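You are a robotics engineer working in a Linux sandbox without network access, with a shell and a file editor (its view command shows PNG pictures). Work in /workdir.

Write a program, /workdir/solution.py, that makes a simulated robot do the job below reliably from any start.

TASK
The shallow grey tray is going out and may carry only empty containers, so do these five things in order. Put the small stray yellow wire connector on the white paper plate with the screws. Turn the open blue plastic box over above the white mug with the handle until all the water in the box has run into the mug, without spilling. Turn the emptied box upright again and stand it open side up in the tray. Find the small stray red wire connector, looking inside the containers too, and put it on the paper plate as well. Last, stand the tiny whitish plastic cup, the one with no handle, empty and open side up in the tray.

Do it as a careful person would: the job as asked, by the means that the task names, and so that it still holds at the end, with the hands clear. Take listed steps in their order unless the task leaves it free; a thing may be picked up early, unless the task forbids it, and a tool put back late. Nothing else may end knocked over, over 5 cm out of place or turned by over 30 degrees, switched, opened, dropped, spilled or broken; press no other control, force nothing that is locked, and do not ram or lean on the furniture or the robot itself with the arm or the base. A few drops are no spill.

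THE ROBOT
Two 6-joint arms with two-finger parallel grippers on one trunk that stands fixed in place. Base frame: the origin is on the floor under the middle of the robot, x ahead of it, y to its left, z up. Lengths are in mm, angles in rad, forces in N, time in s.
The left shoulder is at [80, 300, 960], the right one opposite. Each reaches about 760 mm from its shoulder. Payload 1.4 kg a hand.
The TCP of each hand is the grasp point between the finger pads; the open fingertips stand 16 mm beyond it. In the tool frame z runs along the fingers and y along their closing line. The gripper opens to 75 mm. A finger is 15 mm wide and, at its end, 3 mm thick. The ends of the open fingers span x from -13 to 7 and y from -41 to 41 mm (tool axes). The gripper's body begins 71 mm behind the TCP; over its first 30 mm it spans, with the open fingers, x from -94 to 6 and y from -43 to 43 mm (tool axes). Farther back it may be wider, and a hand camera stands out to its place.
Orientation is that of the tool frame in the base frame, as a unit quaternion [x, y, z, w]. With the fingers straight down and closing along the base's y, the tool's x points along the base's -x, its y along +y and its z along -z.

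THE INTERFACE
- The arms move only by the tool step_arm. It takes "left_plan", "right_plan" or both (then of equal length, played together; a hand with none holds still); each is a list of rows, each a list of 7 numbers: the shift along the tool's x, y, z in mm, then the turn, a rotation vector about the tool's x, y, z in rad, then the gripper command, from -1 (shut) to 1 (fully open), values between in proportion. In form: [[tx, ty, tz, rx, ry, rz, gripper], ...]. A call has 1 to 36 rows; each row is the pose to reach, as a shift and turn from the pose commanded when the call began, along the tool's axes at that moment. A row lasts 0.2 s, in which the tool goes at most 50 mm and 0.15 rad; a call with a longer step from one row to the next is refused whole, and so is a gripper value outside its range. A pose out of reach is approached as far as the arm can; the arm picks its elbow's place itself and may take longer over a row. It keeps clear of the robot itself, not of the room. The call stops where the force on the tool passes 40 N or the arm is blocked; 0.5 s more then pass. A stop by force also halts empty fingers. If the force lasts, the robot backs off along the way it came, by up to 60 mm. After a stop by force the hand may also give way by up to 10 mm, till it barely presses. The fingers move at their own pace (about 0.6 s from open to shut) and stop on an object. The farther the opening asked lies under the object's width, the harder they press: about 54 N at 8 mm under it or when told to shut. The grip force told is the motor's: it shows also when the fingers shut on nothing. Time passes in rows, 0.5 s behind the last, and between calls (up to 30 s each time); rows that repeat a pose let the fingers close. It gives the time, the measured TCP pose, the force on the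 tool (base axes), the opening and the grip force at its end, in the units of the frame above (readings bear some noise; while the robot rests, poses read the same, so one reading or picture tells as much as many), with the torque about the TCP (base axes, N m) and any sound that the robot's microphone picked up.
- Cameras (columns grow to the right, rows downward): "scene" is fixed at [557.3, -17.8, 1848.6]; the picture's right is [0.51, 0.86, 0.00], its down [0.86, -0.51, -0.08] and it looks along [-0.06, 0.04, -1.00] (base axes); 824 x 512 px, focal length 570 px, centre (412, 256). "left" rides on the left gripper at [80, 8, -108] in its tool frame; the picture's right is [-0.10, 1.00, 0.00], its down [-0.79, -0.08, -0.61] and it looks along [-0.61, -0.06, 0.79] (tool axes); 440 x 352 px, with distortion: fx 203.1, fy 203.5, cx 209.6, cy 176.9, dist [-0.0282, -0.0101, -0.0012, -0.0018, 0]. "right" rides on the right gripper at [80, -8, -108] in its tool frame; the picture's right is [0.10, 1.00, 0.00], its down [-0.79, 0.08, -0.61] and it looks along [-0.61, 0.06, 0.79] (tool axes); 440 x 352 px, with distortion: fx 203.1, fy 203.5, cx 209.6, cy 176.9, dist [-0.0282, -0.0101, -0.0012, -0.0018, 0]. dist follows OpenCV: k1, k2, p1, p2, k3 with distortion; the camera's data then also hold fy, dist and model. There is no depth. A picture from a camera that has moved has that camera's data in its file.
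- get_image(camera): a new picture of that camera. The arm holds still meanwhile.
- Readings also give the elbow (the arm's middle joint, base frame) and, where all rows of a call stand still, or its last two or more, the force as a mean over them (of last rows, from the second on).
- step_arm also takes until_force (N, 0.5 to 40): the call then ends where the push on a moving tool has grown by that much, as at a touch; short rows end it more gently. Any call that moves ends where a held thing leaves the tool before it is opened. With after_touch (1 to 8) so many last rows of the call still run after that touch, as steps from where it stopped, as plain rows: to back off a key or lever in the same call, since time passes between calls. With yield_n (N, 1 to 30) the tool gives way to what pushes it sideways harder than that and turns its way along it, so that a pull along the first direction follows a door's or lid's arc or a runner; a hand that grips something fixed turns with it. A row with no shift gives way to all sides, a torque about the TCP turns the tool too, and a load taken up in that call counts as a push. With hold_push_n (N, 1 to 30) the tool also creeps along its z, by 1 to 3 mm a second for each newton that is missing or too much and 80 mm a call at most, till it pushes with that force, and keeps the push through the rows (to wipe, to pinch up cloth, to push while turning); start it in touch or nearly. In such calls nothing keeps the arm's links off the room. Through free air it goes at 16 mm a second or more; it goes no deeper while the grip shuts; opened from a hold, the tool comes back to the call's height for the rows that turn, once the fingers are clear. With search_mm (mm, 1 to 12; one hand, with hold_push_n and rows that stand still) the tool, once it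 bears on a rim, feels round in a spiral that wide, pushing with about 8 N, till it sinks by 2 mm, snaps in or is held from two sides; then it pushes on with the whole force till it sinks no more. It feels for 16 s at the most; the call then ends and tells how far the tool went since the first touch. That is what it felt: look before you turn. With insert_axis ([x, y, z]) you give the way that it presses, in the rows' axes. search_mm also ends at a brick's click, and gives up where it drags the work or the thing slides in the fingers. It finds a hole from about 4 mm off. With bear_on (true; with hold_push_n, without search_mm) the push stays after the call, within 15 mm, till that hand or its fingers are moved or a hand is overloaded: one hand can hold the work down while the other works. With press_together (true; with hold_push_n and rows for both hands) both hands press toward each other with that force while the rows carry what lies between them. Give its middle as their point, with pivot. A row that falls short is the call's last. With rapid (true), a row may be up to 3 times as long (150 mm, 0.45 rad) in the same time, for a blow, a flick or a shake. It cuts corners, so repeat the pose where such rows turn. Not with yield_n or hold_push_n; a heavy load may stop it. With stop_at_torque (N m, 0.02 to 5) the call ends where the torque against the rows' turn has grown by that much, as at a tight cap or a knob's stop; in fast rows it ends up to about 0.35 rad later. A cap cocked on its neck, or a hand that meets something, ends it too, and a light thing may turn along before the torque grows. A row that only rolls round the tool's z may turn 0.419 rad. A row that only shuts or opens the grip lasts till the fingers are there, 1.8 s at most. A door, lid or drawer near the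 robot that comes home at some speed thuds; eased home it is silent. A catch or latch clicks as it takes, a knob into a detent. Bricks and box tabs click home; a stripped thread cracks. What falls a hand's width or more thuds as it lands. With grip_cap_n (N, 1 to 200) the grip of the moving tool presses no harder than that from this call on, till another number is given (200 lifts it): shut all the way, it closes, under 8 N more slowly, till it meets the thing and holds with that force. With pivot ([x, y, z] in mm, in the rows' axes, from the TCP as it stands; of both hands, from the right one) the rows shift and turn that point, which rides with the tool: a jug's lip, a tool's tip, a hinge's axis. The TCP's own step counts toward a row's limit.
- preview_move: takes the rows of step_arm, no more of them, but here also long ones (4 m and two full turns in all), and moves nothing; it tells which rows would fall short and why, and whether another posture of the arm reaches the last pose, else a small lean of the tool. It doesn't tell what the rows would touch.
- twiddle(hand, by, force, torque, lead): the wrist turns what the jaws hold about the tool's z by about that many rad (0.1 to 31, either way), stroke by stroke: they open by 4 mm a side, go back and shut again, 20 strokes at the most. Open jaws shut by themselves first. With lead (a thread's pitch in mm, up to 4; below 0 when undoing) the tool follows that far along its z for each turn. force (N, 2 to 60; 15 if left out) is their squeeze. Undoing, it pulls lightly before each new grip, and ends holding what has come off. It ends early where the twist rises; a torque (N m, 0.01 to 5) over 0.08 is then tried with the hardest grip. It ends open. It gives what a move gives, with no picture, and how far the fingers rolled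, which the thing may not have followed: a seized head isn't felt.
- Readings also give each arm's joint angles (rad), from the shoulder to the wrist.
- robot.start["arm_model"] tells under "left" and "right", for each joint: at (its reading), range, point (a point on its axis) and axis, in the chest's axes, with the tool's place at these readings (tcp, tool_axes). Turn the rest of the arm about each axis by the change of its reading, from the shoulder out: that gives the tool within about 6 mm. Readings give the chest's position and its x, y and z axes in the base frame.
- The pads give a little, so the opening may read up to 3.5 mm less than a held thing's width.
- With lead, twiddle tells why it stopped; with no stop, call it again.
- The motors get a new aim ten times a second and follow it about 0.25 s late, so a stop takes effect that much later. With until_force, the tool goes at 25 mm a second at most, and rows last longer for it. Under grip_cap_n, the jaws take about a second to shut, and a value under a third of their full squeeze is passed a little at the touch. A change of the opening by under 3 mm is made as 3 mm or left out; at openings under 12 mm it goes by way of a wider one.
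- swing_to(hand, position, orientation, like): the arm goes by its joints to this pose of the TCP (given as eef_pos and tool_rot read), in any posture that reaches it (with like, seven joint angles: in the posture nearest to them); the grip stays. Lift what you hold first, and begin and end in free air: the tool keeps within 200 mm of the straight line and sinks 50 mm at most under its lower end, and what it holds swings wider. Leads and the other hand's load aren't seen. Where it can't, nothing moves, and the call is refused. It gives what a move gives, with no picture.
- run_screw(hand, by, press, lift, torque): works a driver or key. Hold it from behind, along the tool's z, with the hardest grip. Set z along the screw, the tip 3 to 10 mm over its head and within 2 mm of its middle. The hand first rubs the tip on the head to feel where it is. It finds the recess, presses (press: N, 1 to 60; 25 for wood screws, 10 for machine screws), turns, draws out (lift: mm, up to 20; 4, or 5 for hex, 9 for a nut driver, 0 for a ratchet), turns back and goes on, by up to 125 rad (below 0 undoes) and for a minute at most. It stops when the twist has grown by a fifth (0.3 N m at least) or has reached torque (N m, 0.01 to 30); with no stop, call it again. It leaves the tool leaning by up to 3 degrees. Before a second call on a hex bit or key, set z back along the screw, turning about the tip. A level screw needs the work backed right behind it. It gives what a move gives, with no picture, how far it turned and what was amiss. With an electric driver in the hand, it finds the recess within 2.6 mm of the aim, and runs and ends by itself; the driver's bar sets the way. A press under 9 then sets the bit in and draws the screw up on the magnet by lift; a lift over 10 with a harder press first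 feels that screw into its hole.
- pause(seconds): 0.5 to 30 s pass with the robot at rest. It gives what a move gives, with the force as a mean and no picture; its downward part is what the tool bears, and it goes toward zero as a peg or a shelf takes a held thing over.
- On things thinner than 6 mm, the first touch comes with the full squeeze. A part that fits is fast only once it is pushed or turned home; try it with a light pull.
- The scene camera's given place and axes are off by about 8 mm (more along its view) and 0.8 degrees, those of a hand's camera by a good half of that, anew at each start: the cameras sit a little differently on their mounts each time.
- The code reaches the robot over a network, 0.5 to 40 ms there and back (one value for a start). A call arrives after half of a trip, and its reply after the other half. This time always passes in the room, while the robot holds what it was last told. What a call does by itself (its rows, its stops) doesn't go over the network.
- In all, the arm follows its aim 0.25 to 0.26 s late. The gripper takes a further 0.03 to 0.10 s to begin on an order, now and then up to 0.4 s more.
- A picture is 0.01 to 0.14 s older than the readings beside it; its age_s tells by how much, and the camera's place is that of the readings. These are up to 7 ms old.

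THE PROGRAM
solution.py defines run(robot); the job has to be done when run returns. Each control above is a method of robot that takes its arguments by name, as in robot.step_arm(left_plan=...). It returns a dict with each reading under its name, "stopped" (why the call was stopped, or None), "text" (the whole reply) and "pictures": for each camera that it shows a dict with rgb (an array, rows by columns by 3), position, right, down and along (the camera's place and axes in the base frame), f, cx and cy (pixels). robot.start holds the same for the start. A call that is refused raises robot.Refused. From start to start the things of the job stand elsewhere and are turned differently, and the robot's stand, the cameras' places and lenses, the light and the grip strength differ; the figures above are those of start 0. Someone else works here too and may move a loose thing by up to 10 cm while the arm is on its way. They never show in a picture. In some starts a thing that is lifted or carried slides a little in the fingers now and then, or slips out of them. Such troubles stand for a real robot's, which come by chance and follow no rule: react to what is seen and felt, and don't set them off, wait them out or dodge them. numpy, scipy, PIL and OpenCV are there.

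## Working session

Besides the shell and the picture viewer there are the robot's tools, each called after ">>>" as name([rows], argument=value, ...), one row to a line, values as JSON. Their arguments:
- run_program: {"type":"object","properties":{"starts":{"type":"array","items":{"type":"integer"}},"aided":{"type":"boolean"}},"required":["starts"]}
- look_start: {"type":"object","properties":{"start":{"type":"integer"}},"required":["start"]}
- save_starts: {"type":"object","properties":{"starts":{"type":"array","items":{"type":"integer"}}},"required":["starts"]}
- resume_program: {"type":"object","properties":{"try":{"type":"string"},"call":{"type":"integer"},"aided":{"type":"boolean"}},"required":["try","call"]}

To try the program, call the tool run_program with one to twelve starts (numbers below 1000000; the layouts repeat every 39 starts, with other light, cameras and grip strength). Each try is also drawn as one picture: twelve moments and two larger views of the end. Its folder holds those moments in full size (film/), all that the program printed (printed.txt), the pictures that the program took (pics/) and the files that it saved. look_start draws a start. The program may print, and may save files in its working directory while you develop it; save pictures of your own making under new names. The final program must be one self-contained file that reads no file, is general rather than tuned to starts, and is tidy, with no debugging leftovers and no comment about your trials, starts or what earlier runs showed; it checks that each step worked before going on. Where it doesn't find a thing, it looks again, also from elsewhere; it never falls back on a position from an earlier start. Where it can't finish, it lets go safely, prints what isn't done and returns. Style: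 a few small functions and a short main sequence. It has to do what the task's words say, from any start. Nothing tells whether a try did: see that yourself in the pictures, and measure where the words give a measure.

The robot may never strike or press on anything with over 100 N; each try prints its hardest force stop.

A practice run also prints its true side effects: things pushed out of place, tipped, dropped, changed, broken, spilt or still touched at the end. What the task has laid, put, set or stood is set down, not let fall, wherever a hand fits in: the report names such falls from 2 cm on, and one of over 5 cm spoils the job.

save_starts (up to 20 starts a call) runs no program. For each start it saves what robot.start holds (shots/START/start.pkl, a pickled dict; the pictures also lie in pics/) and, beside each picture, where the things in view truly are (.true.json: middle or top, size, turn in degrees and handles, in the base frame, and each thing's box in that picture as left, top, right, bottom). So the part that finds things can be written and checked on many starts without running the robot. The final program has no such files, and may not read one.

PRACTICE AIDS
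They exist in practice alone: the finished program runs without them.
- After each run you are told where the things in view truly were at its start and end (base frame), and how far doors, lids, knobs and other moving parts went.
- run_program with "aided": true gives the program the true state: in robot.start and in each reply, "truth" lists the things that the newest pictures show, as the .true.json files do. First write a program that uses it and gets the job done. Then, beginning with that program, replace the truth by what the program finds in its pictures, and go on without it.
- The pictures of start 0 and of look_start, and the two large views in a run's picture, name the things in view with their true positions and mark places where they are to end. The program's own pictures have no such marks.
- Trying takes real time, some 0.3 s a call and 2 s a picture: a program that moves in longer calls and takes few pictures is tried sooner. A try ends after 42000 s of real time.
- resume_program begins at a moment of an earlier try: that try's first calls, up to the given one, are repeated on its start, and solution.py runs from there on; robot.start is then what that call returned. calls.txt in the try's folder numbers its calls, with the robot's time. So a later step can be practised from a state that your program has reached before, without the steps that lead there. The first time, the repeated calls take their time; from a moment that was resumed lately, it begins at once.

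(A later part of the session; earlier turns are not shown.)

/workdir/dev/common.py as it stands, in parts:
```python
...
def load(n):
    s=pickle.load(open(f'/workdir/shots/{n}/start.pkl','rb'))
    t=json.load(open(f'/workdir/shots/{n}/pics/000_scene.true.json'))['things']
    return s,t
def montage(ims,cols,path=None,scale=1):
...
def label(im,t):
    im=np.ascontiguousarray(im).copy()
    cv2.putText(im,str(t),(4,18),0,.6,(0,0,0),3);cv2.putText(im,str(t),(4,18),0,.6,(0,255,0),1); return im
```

View /workdir/runs/003_start0/film.png

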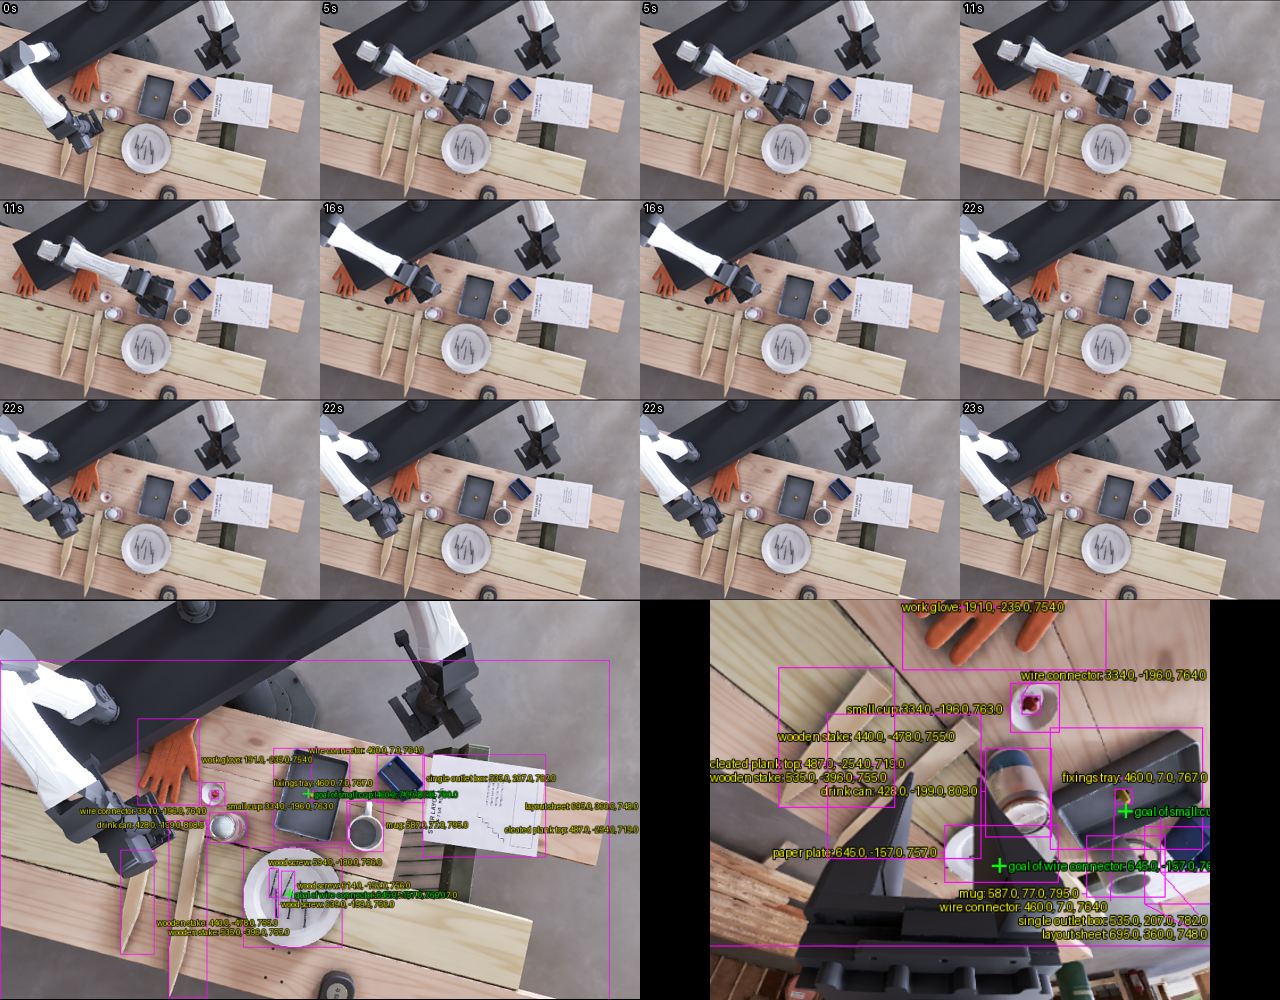

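```bash
cd /workdir/dev; cat > kin.py <<'E'
import numpy as np
from scipy.spatial.transform import Rotation as Rot
USED=[0,1,3,4,5,6]
def rodrigues(a,t):
    K=np.array([[0,-a[2],a[1]],[a[2],0,-a[0]],[-a[1],a[0],0]]); return np.eye(3)+np.sin(t)*K+(1-np.cos(t))*K@K
class Kin:
    def __init__(s,start,h):
        m=start['arm_model'][h]; A=np.array(start['chest axes']).T; c=np.array(start['chest position'])
        s.q0=np.array(m['at'])[USED]; s.lim=np.array(m['range'])[USED]
        s.p=np.array(m['point'])[USED]@A.T+c; s.a=np.array(m['axis'])[USED]@A.T; s.a/=np.linalg.norm(s.a,axis=1)[:,None]
        s.T0=np.eye(4); s.T0[:3,:3]=Rot.from_matrix(A@np.array(m['tool_axes']).T).as_matrix(); s.T0[:3,3]=A@m['tcp']+c
    def fk(s,q,full=False):
        R=np.eye(3); t=np.zeros(3); P=[];Ax=[]
        for p,a,d in zip(s.p,s.a,q-s.q0):
            P.append(R@p+t); Ax.append(R@a)
            r=rodrigues(a,d); t=t+R@(p-r@p); R=R@r
        T=np.eye(4); T[:3,:3]=R@s.T0[:3,:3]; T[:3,3]=R@s.T0[:3,3]+t
        return (T,np.array(P),np.array(Ax)) if full else T
def pose(r,h):
    T=np.eye(4); T[:3,:3]=Rot.from_quat(r[h+'_tool_rot']).as_matrix(); T[:3,3]=r[h+'_eef_pos']; return T
E
python3 -c "
from kin import *; from common import *
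L=pickle.load(open('../runs/003_start0/log.pkl','rb'))
K=Kin(L[0][2],'right')
for k,a,r in L:
    if k=='move':
        q=np.array(r['right_joint angles'])[USED]; T=K.fk(q); M=pose(r,'right')
        print(q,np.round(T[:3,3]-M[:3,3],1),np.round(np.degrees(Rot.from_matrix(T[:3,:3].T@M[:3,:3]).as_rotvec()),2))
T,P,A=K.fk(np.array([0,0,np.pi/2,0,np.pi/2,0]),True); np.set_printoptions(precision=2,suppress=True); print(T,P,A)
K=Kin(L[0][2],'left');T,P,A=K.fk(np.array([0,0,np.pi/2,0,np.pi/2,0]),True); print(T,P,A)
ims=[label(r['pictures'][a]['rgb'],i) for i,(k,a,r) in enumerate(L) if k=='pic' and a=='right']
montage(ims[1:],4,'../out/a.png')
"
```

```text
[-0.002  0.449  1.377  1.333  1.571 -0.002] [-0.1 -0.3 -0.1] [-0.01  0.03 -0.12]
[0.492 0.895 0.674 1.548 1.571 0.489] [ 0.  -0.4 -0.2] [-0.04 -0.01 -0.06]
[0.51  0.904 0.682 1.531 1.58  0.408] [-0.2  0.2  0.4] [-0.08  0.   -0.01]
[0.536 0.962 0.621 1.531 1.578 0.325] [ 0.1 -0.1 -0.3] [-0.07 -0.   -0.1 ]
[0.572 1.061 0.513 1.529 1.574 0.188] [0.2 0.4 0.2] [0.06 0.07 0.09]
[ 0.634  0.716  1.129  0.911  1.506 -0.14 ] [-0.   0.3  0. ] [-0.04 -0.03 -0.  ]
[ 0.646  1.134  0.314  1.518  1.534 -0.143] [-0.2  0.1  0.2] [ 0.09 -0.05  0.02]
[0.611 1.051 0.384 1.524 1.571 0.318] [-0.1  0.2 -0.4] [-0.02 -0.06  0.03]
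[0.319 0.244 1.689 1.225 1.576 0.325] [0.2 0.1 0.5] [-0.01  0.12 -0.  ]
[ 0.499  0.182  1.939  1.021  1.573 -1.061] [-0.1  0.1 -0. ] [-0.04  0.04  0.02]
[ 0.501  0.248  2.061  0.817  1.569 -1.068] [-0.1  0.4 -0.1] [-0.   -0.05  0.05]
[ 0.499  0.154  1.815  1.196  1.571 -1.08 ] [ 0.  -0.3 -0.3] [ 0.04 -0.   -0.02]
[ 0.007  0.164  1.756  1.216  1.566 -0.005] [ 0.2  0.3 -0.1] [-0.07  0.09  0.11]
[0.005 0.164 1.756 1.215 1.569 0.   ] [0.1 0.2 0. ] [-0.02 -0.08 -0.06]
[[  -0.      0.      1.    565.27]
 [  -0.      1.     -0.   -299.92]
 [  -1.     -0.     -0.   1240.01]
 [   0.      0.      0.      1.  ]] [[  60.   -299.9   919.1 ]
 [  80.   -299.92  960.  ]
 [  79.94 -299.9  1223.99]
 [ 324.94 -299.89 1284.01]
 [ 398.91 -299.93 1323.53]
 [ 434.25 -299.9  1284.01]] [[ 0.  0.  1.]
 [ 0.  1.  0.]
 [ 0.  1. -0.]
 [ 0.  1. -0.]
 [-0.  0. -1.]
 [ 1. -0. -0.]]
[[  -0.     -0.      1.    565.36]
 [   0.      1.      0.    300.08]
 [  -1.      0.     -0.   1240.02]
 [   0.      0.      0.      1.  ]] [[  60.    300.1   919.1 ]
 [  80.    300.05  960.  ]
 [  79.99  300.12 1223.99]
 [ 325.01  300.07 1284.03]
 [ 398.98  300.06 1323.47]
 [ 434.31  300.05 1283.99]] [[ 0.  0. -1.]
 [ 0.  1.  0.]
 [ 0.  1.  0.]
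 [ 0.  1.  0.]
 [-0.  0.  1.]
 [-1. -0. -0.]]
```

View /workdir/out/a.png

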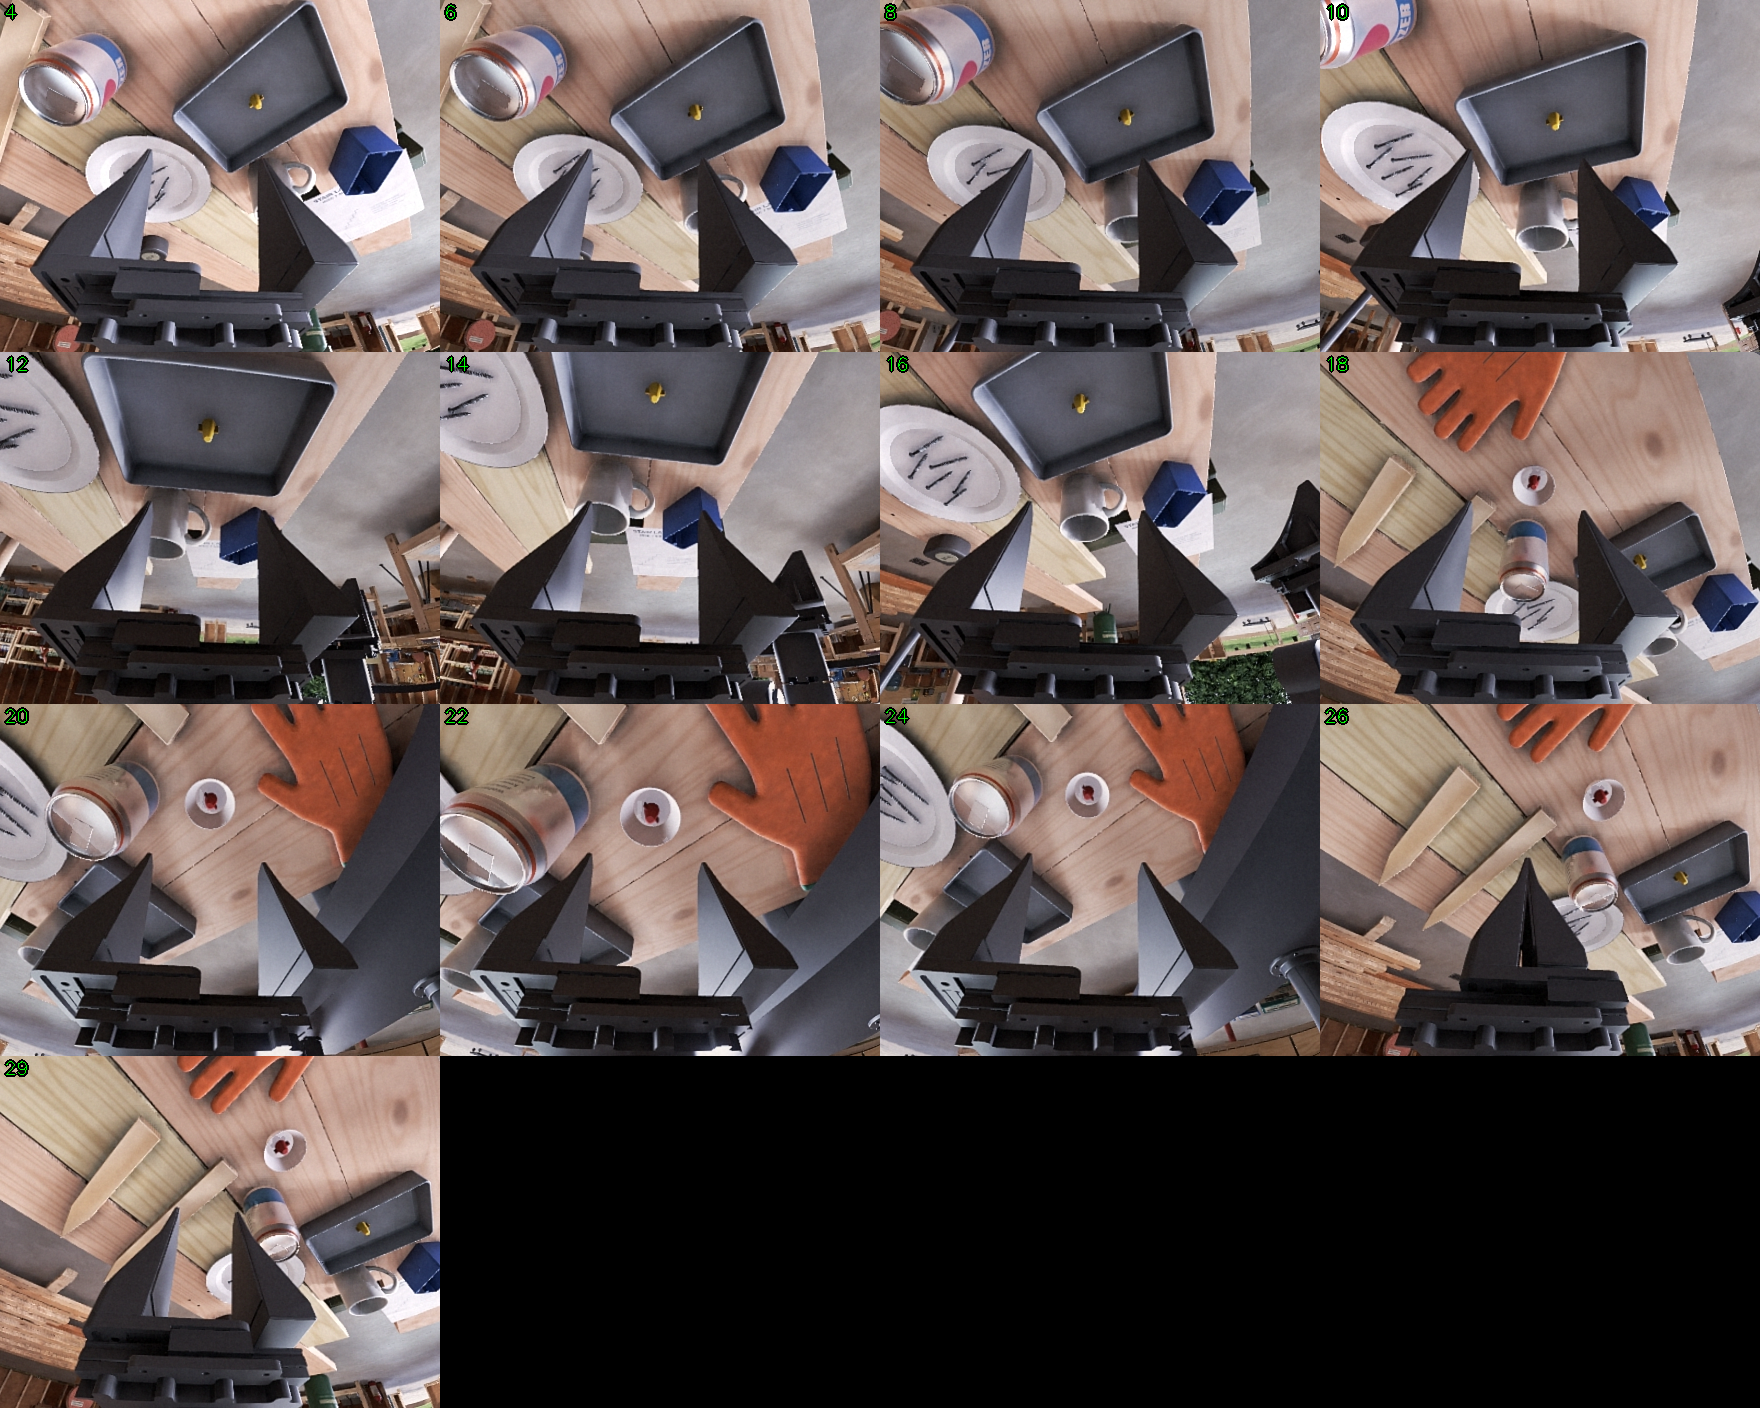

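```bash
cd /workdir/dev; cat > gt.py <<'E'
"""development ground truth: camera poses from the true geometry"""
import numpy as np, cv2
from scipy.spatial.transform import Rotation as Rot
from scipy.ndimage import map_coordinates
class Cam:
    def __init__(s,p):
        s.T=np.eye(4); s.T[:3,:3]=Rot.from_matrix(np.array([p['right'],p['down'],p['along']]).T).as_matrix(); s.T[:3,3]=p['position']
        s.f=np.array([p['f'],p.get('fy',p['f'])]); s.c=np.array([p['cx'],p['cy']])-.5; s.d=np.array(p.get('dist',np.zeros(5)),float); s.rgb=p['rgb']
    def proj(s,X,T=None):
        T=s.T if T is None else T
        Y=(X-T[:3,3])@T[:3,:3]; z=Y[...,2]; zz=np.maximum(z,1); x=Y[...,0]/zz; y=Y[...,1]/zz; r=np.minimum(x*x+y*y,3)
        k1,k2,p1,p2,k3=s.d; k=1+r*(k1+r*(k2+r*k3))
        u=np.stack([x*k+2*p1*x*y+p2*(r+2*x*x),y*k+p1*(r+2*y*y)+2*p2*x*y],-1)*s.f+s.c
        u[(z<5)|(r>=3)]=-1e3
        return u
def circle(c,r,z,n=80):
    a=np.arange(n)*2*np.pi/n; return np.c_[c[0]+r*np.cos(a),c[1]+r*np.sin(a),np.full(n,z)]
def rrect(c,l,w,r,yaw,z,step=3):
    P=[]
    for k,(sx,sy) in enumerate([(1,1),(-1,1),(-1,-1),(1,-1)]):
        a=np.linspace(k*np.pi/2,(k+1)*np.pi/2,6); P+=list(np.c_[sx*(l/2-r)+r*np.cos(a),sy*(w/2-r)+r*np.sin(a)])
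    P=np.array(P+P[:1]); s=np.r_[0,np.cumsum(np.linalg.norm(np.diff(P,axis=0),axis=1))]; t=np.arange(0,s[-1],step)
    P=np.c_[np.interp(t,s,P[:,0]),np.interp(t,s,P[:,1])]; y=np.radians(yaw)
    return np.c_[P@np.array([[np.cos(y),np.sin(y)],[-np.sin(y),np.cos(y)]])+c[:2],np.full(len(P),z)]
def curves(things):
    C={}
    for t in things:
        n=t['name']; c=np.array(t['centre'])
        if n=='fixings tray': C['tray']=rrect(c,200,140,12,t['yaw'],787)
        if n=='paper plate': C['plate']=circle(c,118,766,160)
        if n=='mug': y=np.radians(t['yaw']); C['mug']=circle(c[:2]-19*np.array([np.cos(y),np.sin(y)]),39,842)
        if n=='small cup': C['cup']=circle(c,28,778,60)
        if n=='single outlet box': C['box']=rrect(c,57,95,4,t['yaw'],817)
        if n=='drink can': C['can']=circle(c,27,869,60)
    return C
def delta(v):
    D=np.eye(4); D[:3,:3]=Rot.from_rotvec(v[3:]).as_matrix(); D[:3,3]=v[:3]; return D
def overlay(cam,C,T=None,sc=2,col=(0,255,0)):
    im=cv2.resize(cam.rgb,None,fx=sc,fy=sc,interpolation=cv2.INTER_CUBIC)
    for X in C.values():
        for u in (cam.proj(X,T)+.5)*sc-.5: cv2.circle(im,(int(round(u[0])),int(round(u[1]))),1 if sc>2 else 0,col,-1)
    return im
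E
python3 -c "
from gt import *; from common import *
L=pickle.load(open('../runs/003_start0/log.pkl','rb'))
C=curves(load(0)[1])
ims=[label(overlay(Cam(r['pictures'][a]),C,sc=1.3),i) for i,(k,a,r) in enumerate(L) if k=='pic' and a=='right' and i in(4,10,12,16,18,22)]
montage(ims,3,'../out/a.png')
"
```

```text
(no output)
```

View /workdir/out/a.png

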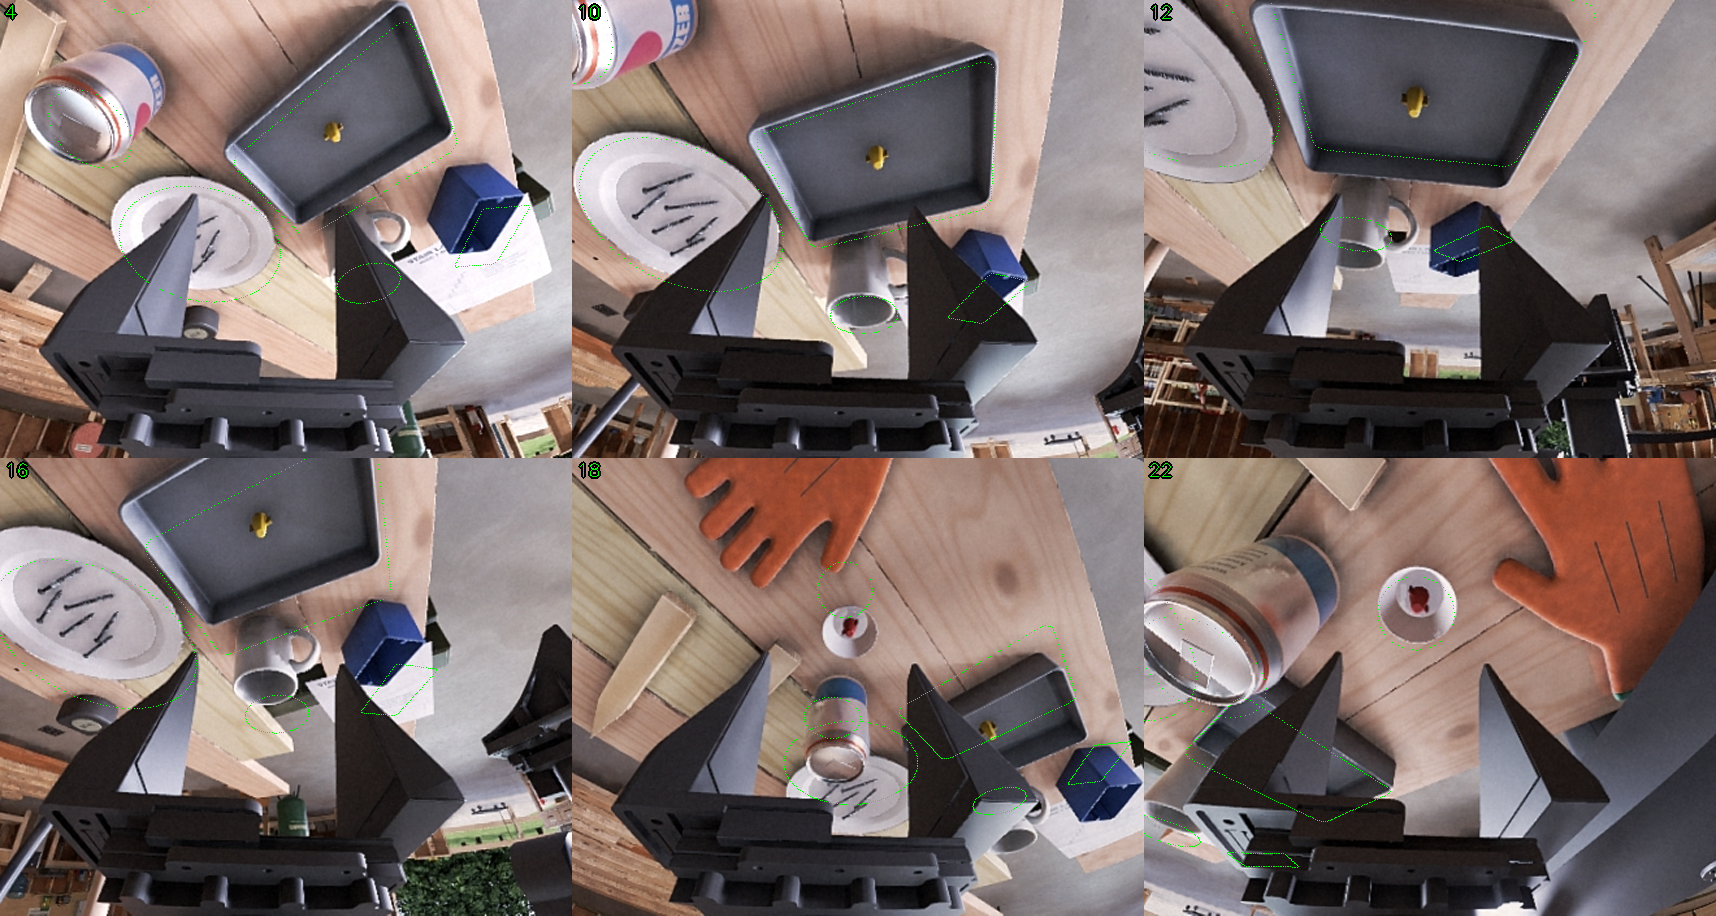

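```bash
cd /workdir/dev; cat >> gt.py <<'E'
def tensor(rgb,s):
    I=cv2.GaussianBlur(np.sqrt(rgb.astype(np.float32)+4),(0,0),s)
    gx=cv2.Sobel(I,-1,1,0)/8*s; gy=cv2.Sobel(I,-1,0,1)/8*s
    return np.dstack([(gx*gx).sum(2),(gx*gy).sum(2),(gy*gy).sum(2)])
def samp(I,u):
    sh=u.shape[:-1]; u=u.reshape(-1,2).astype(np.float32); n=len(u); pad=(-n)%1000
    u=np.r_[u,np.zeros((pad,2),np.float32)].reshape(-1,1000,2)
    return cv2.remap(I,u,None,cv2.INTER_LINEAR).reshape(n+pad,-1)[:n].reshape(*sh,-1)
def handmask(cam):
    m=np.ones(cam.rgb.shape[:2],np.float32)
    if m.shape[0]<400: m[265:]=0
    return m
def gfit(cam,C,pivot,st=8,sr=5,seed=0,mask=None):
    rng=np.random.default_rng(seed)
    X=np.concatenate(list(C.values())); Xn=np.concatenate([np.roll(c,-1,0) for c in C.values()])
    m=handmask(cam) if mask is None else mask
    def mkT(v):
        T=cam.T.copy(); R=Rot.from_rotvec(v[3:]).as_matrix(); T[:3,:3]=R@T[:3,:3]; T[:3,3]=R@(T[:3,3]-pivot)+pivot+v[:3]; return T
    sig=np.r_[[st]*3,[np.radians(sr)]*3]
    def score(V,G):
        out=[]
        for v in V:
            T=mkT(v); u=cam.proj(X,T); t=cam.proj(Xn,T)-u; l=np.linalg.norm(t,axis=1)+1e-6; n=np.c_[t[:,1],-t[:,0]]/l[:,None]
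            g=samp(G,u); e=g[:,0]*n[:,0]**2+2*g[:,1]*n[:,0]*n[:,1]+g[:,2]*n[:,1]**2; e=np.maximum(2*e-g[:,0]-g[:,2],0); e=np.sqrt(e)
            out.append((e/(e+.5)*np.minimum(l,3)).sum()*(1-.004*((v/sig)**2).sum()))
        return np.array(out)
    mu=np.zeros(6); Cv=np.diag(sig**2)
    for s,its,N in((4,3,1500),(2.5,4,500),(1.5,5,300),(.9,10,200)):
        G=tensor(cam.rgb,s)*m[...,None]
        for i in range(its):
            V=rng.multivariate_normal(mu,Cv,N); V[0]=mu; sc=score(V,G); o=np.argsort(-sc)[:max(25,N//30)]
            E=V[o]; Cv=.7*((E-mu).T@(E-mu)/len(E))+.3*Cv; mu=E.mean(0)
    return mkT(mu),mu,sc.max()
E
python3 -c "
from gt import *; from common import *; from kin import *
np.set_printoptions(precision=1,suppress=True,linewidth=200)
L=pickle.load(open('../runs/003_start0/log.pkl','rb'))
C=curves(load(0)[1]); ims=[]
for i,(k,a,r) in enumerate(L):
    if k=='move': last=r
    if k=='pic' and a=='right':
        cam=Cam(r['pictures'][a]); M=pose(last,'right')
        T,v,s=max((gfit(cam,C,M[:3,3],seed=s) for s in range(2)),key=lambda x:x[2])
        print(i,np.degrees(np.array(last['right_joint angles'])[USED]),'dp',v[:3],'dr tool',np.degrees(M[:3,:3].T@v[3:]),round(s),r['pictures'][a]['age_s'],'camtool',(np.linalg.inv(M)@cam.T)[:3,3])
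        if i in(4,10,12,16,18,22): ims.append(label(overlay(cam,C,T,sc=1.3),i))
montage(ims,3,'../out/a.png')
"
```

```text
2 [-0.1 25.7 78.9 76.4 90.  -0.1] dp [ 1.8  0.2 -3.4] dr tool [ 0.5 -3.6  0.4] 632 0.139 camtool [  79.6   -6.7 -108.2]
4 [28.2 51.3 38.6 88.7 90.  28. ] dp [-0.2  7.2 -2.6] dr tool [-1.3 -4.   0.4] 850 0.143 camtool [  79.    -6.8 -108.2]
6 [29.2 51.8 39.1 87.7 90.5 23.4] dp [-1.7  6.8 -5.3] dr tool [-0.6 -3.5  0.5] 837 0.128 camtool [  79.    -6.7 -108.3]
8 [30.7 55.1 35.6 87.7 90.4 18.6] dp [-2.5  6.1 -4.7] dr tool [-0.2 -3.5  0.4] 817 0.116 camtool [  79.1   -6.6 -108.4]
10 [32.8 60.8 29.4 87.6 90.2 10.8] dp [-3.3  6.4 -3.8] dr tool [ 0.4 -3.1  0.1] 803 0.114 camtool [  78.8   -7.2 -108.1]
12 [36.3 41.  64.7 52.2 86.3 -8. ] dp [-16.   -2.1 -15.3] dr tool [1.  1.  0.2] 682 0.125 camtool [  78.6   -7.1 -107.4]
14 [37.  65.  18.  87.  87.9 -8.2] dp [ 7.5 19.1 23.9] dr tool [ 2.2 -7.2 -0.3] 502 0.124 camtool [  78.4   -7.5 -107.4]
16 [35.  60.2 22.  87.3 90.  18.2] dp [ 1.6 14.7 12. ] dr tool [-1.3 -6.5 -0.4] 685 0.125 camtool [  78.8   -6.8 -108.4]
18 [18.3 14.  96.8 70.2 90.3 18.6] dp [-27.7  -3.7 -27.1] dr tool [1.6 2.1 0.1] 385 0.129 camtool [  79.9   -6.6 -108. ]
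20 [ 28.6  10.4 111.1  58.5  90.1 -60.8] dp [-3.3  5.6 -1.5] dr tool [ 3.1 -0.7  0.8] 539 0.14 camtool [  78.5   -8.2 -108. ]
22 [ 28.7  14.2 118.1  46.8  89.9 -61.2] dp [-18.    5.8   2.4] dr tool [15.  -1.7  9.8] 360 0.115 camtool [  78.4   -8.2 -108.3]
24 [ 28.6   8.8 104.   68.5  90.  -61.9] dp [-3.   6.1 -3.5] dr tool [ 3.4 -1.2  0.4] 592 0.115 camtool [  79.    -8.4 -108.1]
26 [  0.4   9.4 100.6  69.7  89.7  -0.3] dp [ 3.1  1.  -5.3] dr tool [ 0.1 -3.2 -0.2] 591 0.125 camtool [  79.2   -6.8 -108.1]
29 [  0.3   9.4 100.6  69.6  89.9   0. ] dp [ 2.6 -0.1 -1.6] dr tool [ 0.3 -3.2 -0.2] 575 0.13 camtool [  79.    -6.8 -108.5]
```

View /workdir/out/a.png

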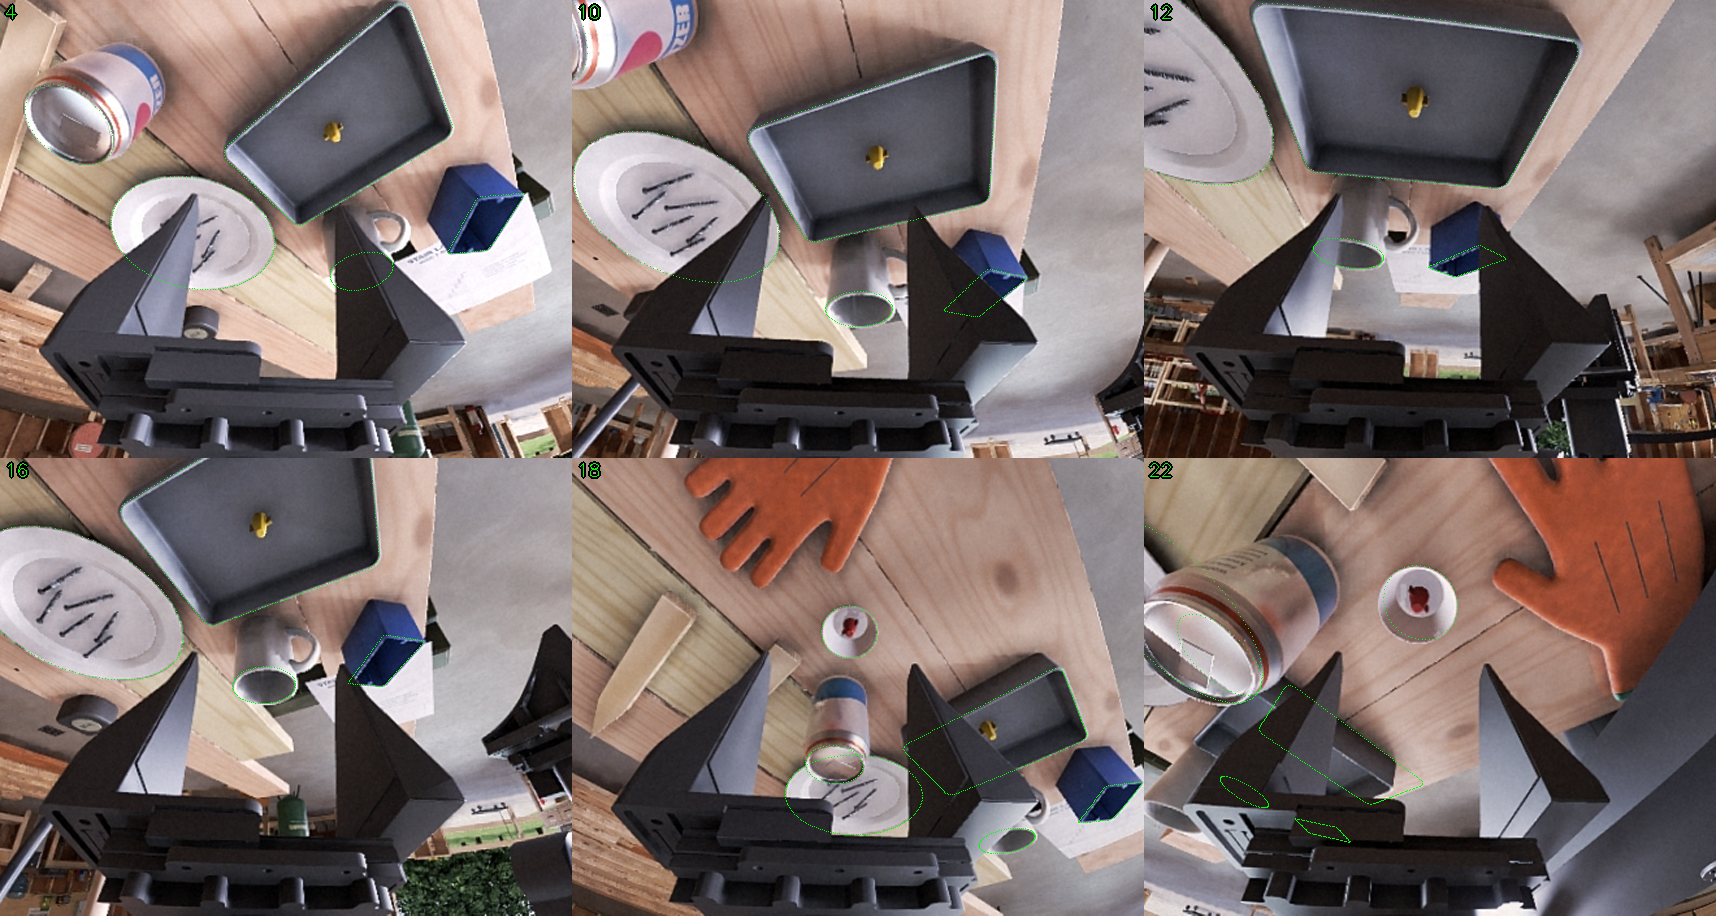

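```bash
cd /workdir; cat > dev/exp.py <<'E'
import numpy as np, pickle, time, os, sys
from scipy.spatial.transform import Rotation as Rot
from kin import *
DOWN=np.diag([-1.,1,-1])
def mk(p,yaw=0,pitch=0,roll=0):
    T=np.eye(4); T[:3,:3]=Rot.from_euler('z',yaw,degrees=True).as_matrix()@DOWN@Rot.from_euler('YX',[pitch,roll],degrees=True).as_matrix(); T[:3,3]=p; return T
class Ex:
    def __init__(s,robot):
        s.robot=robot; s.r=robot.start; s.LOG=[('start',None,robot.start)]
    def move(s,h,T,g=1,v=30,w=.12,hold=0,**kw):
        D=np.linalg.inv(pose(s.r,h))@T
        rv=Rot.from_matrix(D[:3,:3]).as_rotvec(); t=D[:3,3]
        n=int(max(np.linalg.norm(t)/v,np.linalg.norm(rv)/w,1))+1; n=min(n,36-hold)
        rows=[[*(t*min(k,n)/n),*(rv*min(k,n)/n),g] for k in range(1,n+1+hold)]
        r=s.r=s.robot.step_arm(**{h+'_plan':rows},**kw)
        E=np.linalg.inv(T)@pose(r,h)
        print(len(s.LOG),h,n,'t',r['time'],r['stopped'],'err',np.round(pose(r,h)[:3,3]-T[:3,3],1),np.round(np.degrees(Rot.from_matrix(E[:3,:3]).as_rotvec()),2),r[h+'_ft_force'],r[h+'_grip_width'],r[h+'_gripper_force'],[l for l in r['text'].split('\n') if 'reach' in l or 'sound' in l])
        s.LOG.append(('move',(h,T,rows),r)); return r
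    def pause(s,t):
        r=s.r=s.robot.pause(seconds=t); s.LOG.append(('move',None,r)); return r
    def pic(s,c):
        r=s.robot.get_image(camera=c); s.LOG.append(('pic',c,r)); return r
    def save(s): pickle.dump(s.LOG,open('log.pkl','wb'))
E
cat > solution.py <<'E'
import sys; sys.path.insert(0,'/workdir/dev')
from exp import *
def run(robot):
    e=Ex(robot); h='right'
    e.move(h,mk([400,-200,940],0,-10))
    A=mk([460,-20,870],45,0); B=mk([460,0,930],45,-25); C=mk([330,-100,950],0)
    e.move(h,mk([440,-40,920],30,-10))
    for v,w in((45,.14),(10,.03)):
        for T in (A,B,C,B):
            e.move(h,T,v=v,w=w); e.pic(h); e.pause(.5); e.pic(h); 
            if v>20: e.pause(2); e.pic(h)
    e.save()
E
```

```text
(no output)
```

>>> run_program(starts=[0])

```text
start 0: the program ran to its end; ended at 47 s after 42 calls; force stops 0; side effects: none; picture: runs/004_start0/film.png
truly, at the start (base frame, mm): wire connector middle [460.0, 7.0, 764.0], turned 135.0 degrees; paper plate middle [645.0, -157.0, 757.0], turned 135.0 degrees; single outlet box middle [535.0, 207.0, 782.0], turned -79.0 degrees; mug middle [587.0, 77.0, 795.0], turned 140.0 degrees; fixings tray middle [460.0, 7.0, 767.0], turned 135.0 degrees; wire connector middle [334.0, -196.0, 764.0], turned 135.0 degrees; small cup middle [334.0, -196.0, 763.0], turned 135.0 degrees; drink can middle [428.0, -199.0, 808.0], turned 150.0 degrees; cleated plank top middle [487.0, -254.0, 719.0], turned 135.0 degrees; wooden stake middle [535.0, -396.0, 755.0], turned 141.0 degrees; wooden stake middle [440.0, -478.0, 755.0], turned 138.0 degrees; work glove middle [191.0, -235.0, 754.0]; wood screw middle [594.0, -180.0, 756.0], turned 135.0 degrees; wood screw middle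 [614.0, -152.0, 756.0], turned 125.0 degrees; wood screw middle [639.0, -199.0, 756.0], turned 150.0 degrees; wood screw middle [659.0, -171.0, 756.0], turned 140.0 degrees
truly, at the end (base frame, mm): wire connector middle [460.0, 7.0, 764.0], turned 135.0 degrees; paper plate middle [645.0, -157.0, 757.0], turned 135.0 degrees; single outlet box middle [535.0, 207.0, 782.0], turned -79.0 degrees; mug middle [587.0, 77.0, 795.0], turned 140.0 degrees; fixings tray middle [460.0, 7.0, 767.0], turned 135.0 degrees; wire connector middle [334.0, -196.0, 764.0], turned 135.0 degrees; small cup middle [334.0, -196.0, 763.0], turned 135.0 degrees; drink can middle [428.0, -199.0, 808.0], turned 150.0 degrees; wood screw middle [614.0, -152.0, 756.0], turned 125.0 degrees; wood screw middle [594.0, -180.0, 756.0], turned 135.0 degrees; wood screw middle [652.0, -136.0, 756.0], turned 155.0 degrees; wood screw middle [659.0, -171.0, 756.0], turned 140.0 degrees; wood screw middle [639.0, -199.0, 756.0], turned 150.0 degrees; layout sheet middle [695.0, 360.0, 748.0], its own corners [[867.0, 400.0, 748.0], [699.0, 536.0, 745.0], [523.0, 320.0, 747.0], [691.0, 184.0, 744.0]], 100% lying open; wood screw middle [694.0, -150.0, 756.0], turned 145.0 degrees; work glove middle [191.0, -235.0, 754.0]
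1 right 4 t 1.4 None err [-0.9 -0.3 -5.7] [-0.13  0.71 -0.22] [2.2, 0.5, -0.9] 75.0 0.0 []
2 right 6 t 3.1 None err [ 2.9 -1.9  8.9] [ 0.86 -0.96  0.71] [-11.2, -7.4, -3.2] 75.0 0.0 []
3 right 3 t 4.2 None err [-10.  -10.9  12.8] [ 0.6  -2.36  5.23] [5.3, 3.7, 1.3] 75.0 0.1 ['right hand out of reach, approached as far as the arm can: row 3 (row 3: joint 4 at its end (1 is at the shoulder); short by 22.0 mm and 0.122 rad)']
9 right 3 t 9.0 None err [2.8 2.6 9.5] [ 0.24 -2.19 -0.06] [-1.1, -1.3, -0.8] 75.0 0.2 []
15 right 7 t 14.6 None err [ 2.   1.4 -3.9] [ 0.46  0.46 -1.03] [5.8, 3.8, 2.5] 75.0 0.1 []
21 right 7 t 20.1 None err [-1.9 -4.4  5.5] [0.27 0.04 0.79] [-8.2, -6.8, -2.5] 75.0 0.1 []
27 right 15 t 26.9 None err [-3.2  4.8 10.1] [-0.38 -5.37  0.03] [0.9, 2.3, -0.6] 75.0 0.0 ['right hand out of reach, approached as far as the arm can: row 13 (row 13: joint 4 at its end (1 is at the shoulder); short by 5.0 mm and 0.035 rad)']
31 right 12 t 30.9 None err [-4.2 -6.5 -9. ] [ 0.26  1.9  -0.33] [-1.0, -1.9, -3.8] 75.0 0.1 []
35 right 30 t 38.5 None err [4.  4.8 3.9] [-1.26 -1.72 -0.8 ] [3.2, 3.0, 0.8] 75.0 0.1 []
39 right 29 t 45.9 None err [-0.8 -4.9  5.9] [ 0.66 -0.1   1.19] [-0.1, 0.0, 0.2] 75.0 0.0 []
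```

```bash
cd /workdir/dev; cat > ana.py <<'E'
import sys
from gt import *; from common import *; from kin import *
np.set_printoptions(precision=1,suppress=True,linewidth=200)
L=pickle.load(open(sys.argv[1]+'/log.pkl','rb')); n=int(sys.argv[2])
C=curves(load(n)[1]); out=[]
for i,(k,a,r) in enumerate(L):
    if k in('move','start'): last=r
    if k=='pic' and a!='scene':
        K=Kin(L[0][2],a)
        cam=Cam(r['pictures'][a]); M=pose(last,a)
        T,v,s=max((gfit(cam,C,M[:3,3],seed=s) for s in range(2)),key=lambda x:x[2])
        q=np.array(last[a+'_joint angles'])[USED]; F,P,A=K.fk(q,True)
        J=np.r_[np.cross(A,F[:3,3]-P).T,A.T]
        print(i,last['time'],np.degrees(q),'dp',v[:3],'dr',np.degrees(M[:3,:3].T@v[3:]),round(s),'dq',np.degrees(np.linalg.solve(J,v)),flush=True)
        out.append((i,a,q,M,cam.T,T,s))
pickle.dump(out,open(sys.argv[1]+'/gt.pkl','wb'))
E
time python3 ana.py ../runs/004_start0 0; python3 ana.py ../runs/003_start0 0 | sed -n 5,10p
```

```text
4 4.2 [35.2 67.1 22.4 88.1 90.3 -4.7] dp [ 8.6 16.2 20.4] dr [ 1.7 -7.1  0.5] 711 dq [  1.3 -11.2  16.5 -12.6   1.2   1.7]
6 5.3 [35.2 68.  21.6 87.8 90.3 -4.7] dp [ 5.7 14.5 12.1] dr [ 1.8 -7.1  0.4] 712 dq [  1.3 -20.4  37.  -23.8   1.3   1.7]
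8 7.8 [35.2 68.  22.4 87.6 90.3 -4.7] dp [-7.8  4.7 -5.9] dr [ 1.6 -2.6  0. ] 642 dq [  1.4 -22.7  46.4 -26.4   1.4   1.4]
10 9.0 [36.4 37.7 64.9 50.4 86.3 -7.7] dp [-22.7 -24.2 -16.1] dr [-1.1  6.5 -1.1] 524 dq [-0.7 -1.7  4.7  3.7 -0.5 -2.1]
12 10.1 [36.3 37.  65.6 50.8 86.3 -7.7] dp [-20.8 -17.1 -19.2] dr [-0.9  6.7 -0.9] 547 dq [-0.   0.1  2.3  4.3  0.  -1.4]
14 12.6 [36.4 37.  65.2 50.8 86.3 -7.7] dp [-4.   9.5  3.7] dr [ 1.3 -2.5 -0.8] 507 dq [ 1.6 -2.4  3.8 -4.2  1.7  0.9]
16 14.6 [32.6 23.8 83.6 73.4 90.2 31.6] dp [-1.  11.1 -5.3] dr [-0.9 -3.8 -0.1] 600 dq [ 2.  -2.3  3.8 -5.2  1.2  2. ]
18 15.6 [32.7 23.8 83.6 73.4 90.2 31.7] dp [-2.5 12.6 -4.8] dr [-0.4 -3.7  0.3] 589 dq [ 2.5 -2.2  3.5 -4.7  1.5  2.8]
20 18.2 [32.7 23.8 83.6 73.4 90.2 31.7] dp [-2.1 11.1 -4.8] dr [-0.6 -3.6  0.2] 587 dq [ 2.2 -2.3  3.7 -4.8  1.3  2.3]
22 20.1 [36.1 38.1 64.6 52.6 86.5 -7.3] dp [-5.6  8.2  3.6] dr [ 1.8 -2.7 -0. ] 525 dq [ 1.7 -3.3  5.2 -4.9  2.1  1.7]
24 21.2 [36.  38.1 64.6 52.6 86.5 -7.3] dp [-3.9  9.1  3.1] dr [ 1.4 -2.5 -0.3] 515 dq [ 1.6 -2.5  4.1 -4.3  1.8  1.3]
26 23.8 [36.  38.1 64.6 52.6 86.5 -7.3] dp [-2.7 11.5  2.8] dr [ 1.6 -2.4 -0.5] 523 dq [ 1.8 -1.8  2.9 -3.8  2.1  1.3]
28 26.9 [36.  70.6 15.8 88.4 88.7 -8.8] dp [ 8.7 18.6 22.7] dr [ 1.9 -7.8 -0.4] 583 dq [  1.3 -46.1  87.7 -49.6   0.8   1.1]
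30 27.9 [36.1 70.9 16.4 87.8 88.7 -8.8] dp [-2.2  9.9  0.1] dr [ 1.4 -3.2 -0.1] 714 dq [  1.3 -44.6  90.2 -49.    1.    1.3]
32 30.9 [36.2 39.3 65.5 52.3 86.8 -8.3] dp [-19.   -4.8 -20.8] dr [ 0.6  2.  -0.1] 666 dq [ 1.2 -2.8  9.  -4.4  1.4  0.9]
34 32.0 [36.2 39.4 64.9 52.3 86.8 -8.3] dp [-2.5  8.   2.7] dr [ 0.9 -2.3 -0.4] 536 dq [ 1.2 -2.   3.3 -3.7  1.1  0.9]
36 38.5 [32.8 21.7 84.3 71.9 89.8 32. ] dp [-2.  10.2 -4.9] dr [-1.  -3.6  0.1] 604 dq [ 1.9 -2.6  4.2 -5.2  1.1  2.1]
38 39.6 [32.8 21.7 84.3 71.9 89.8 32. ] dp [-1.9 10.5 -4.3] dr [-1.  -3.6  0.1] 600 dq [ 2.  -2.5  4.  -5.   1.1  2.1]
40 45.9 [36.  37.9 64.9 52.2 86.9 -7. ] dp [-3.1 11.2  2.7] dr [ 1.7 -1.8 -0.2] 516 dq [ 1.9 -1.2  1.9 -2.8  2.2  1.6]
42 47.0 [36.  38.  64.9 52.2 86.8 -7. ] dp [-3.  11.6  3.2] dr [ 1.8 -2.1 -0.1] 516 dq [ 1.9 -1.4  2.1 -3.1  2.4  1.8]
10 6.2 [32.8 60.8 29.4 87.6 90.2 10.8] dp [-3.3  6.4 -3.8] dr [ 0.4 -3.1  0.1] 803 dq [  1.1  -9.7  19.2 -12.5   1.1   1.3]
12 7.8 [36.3 41.  64.7 52.2 86.3 -8. ] dp [-16.   -2.1 -15.3] dr [1.  1.  0.2] 682 dq [ 1.3 -2.8  8.1 -4.5  1.6  1.3]
14 9.0 [37.  65.  18.  87.  87.9 -8.2] dp [ 7.5 19.1 23.9] dr [ 2.2 -7.2 -0.3] 502 dq [  1.6 -14.2  22.8 -16.1   1.4   1.5]
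16 10.5 [35.  60.2 22.  87.3 90.  18.2] dp [ 1.6 14.7 12. ] dr [-1.3 -6.5 -0.4] 685 dq [  1.6 -18.9  34.5 -22.1   1.1   1.2]
18 12.7 [18.3 14.  96.8 70.2 90.3 18.6] dp [-27.7  -3.7 -27.1] dr [1.6 2.1 0.1] 385 dq [ 1.3 -2.9 10.3 -4.8  0.8  1.4]
20 16.0 [ 28.6  10.4 111.1  58.5  90.1 -60.8] dp [-3.3  5.6 -1.5] dr [ 3.1 -0.7  0.8] 539 dq [ 1.6 -2.5  3.3 -3.8  0.9  2.4]
real	1m32.939s
user	1m31.576s
sys	0m0.544s
```

```bash
cd /workdir; cat > solution.py <<'E'
import sys; sys.path.insert(0,'/workdir/dev')
from exp import *
def run(robot):
    e=Ex(robot); h='right'
    e.move(h,mk([400,-200,940],0,-10))
    A=mk([460,-20,870],45,0); B=mk([460,0,930],45,-25); C=mk([330,-100,950],0)
    e.move(h,mk([440,-40,920],30,-10))
    e.move(h,A,v=45,w=.14); e.pause(3)
    e.move(h,B,v=45,w=.14)
    for i in range(24):
        r=e.pic(h); print(r['pictures'][h]['position'],r['pictures'][h]['age_s'])
        if i>=12: time.sleep(.15)
    print(e.pause(.5)['time']); e.pic(h)
    e.save()
E
```

```text
(no output)
```

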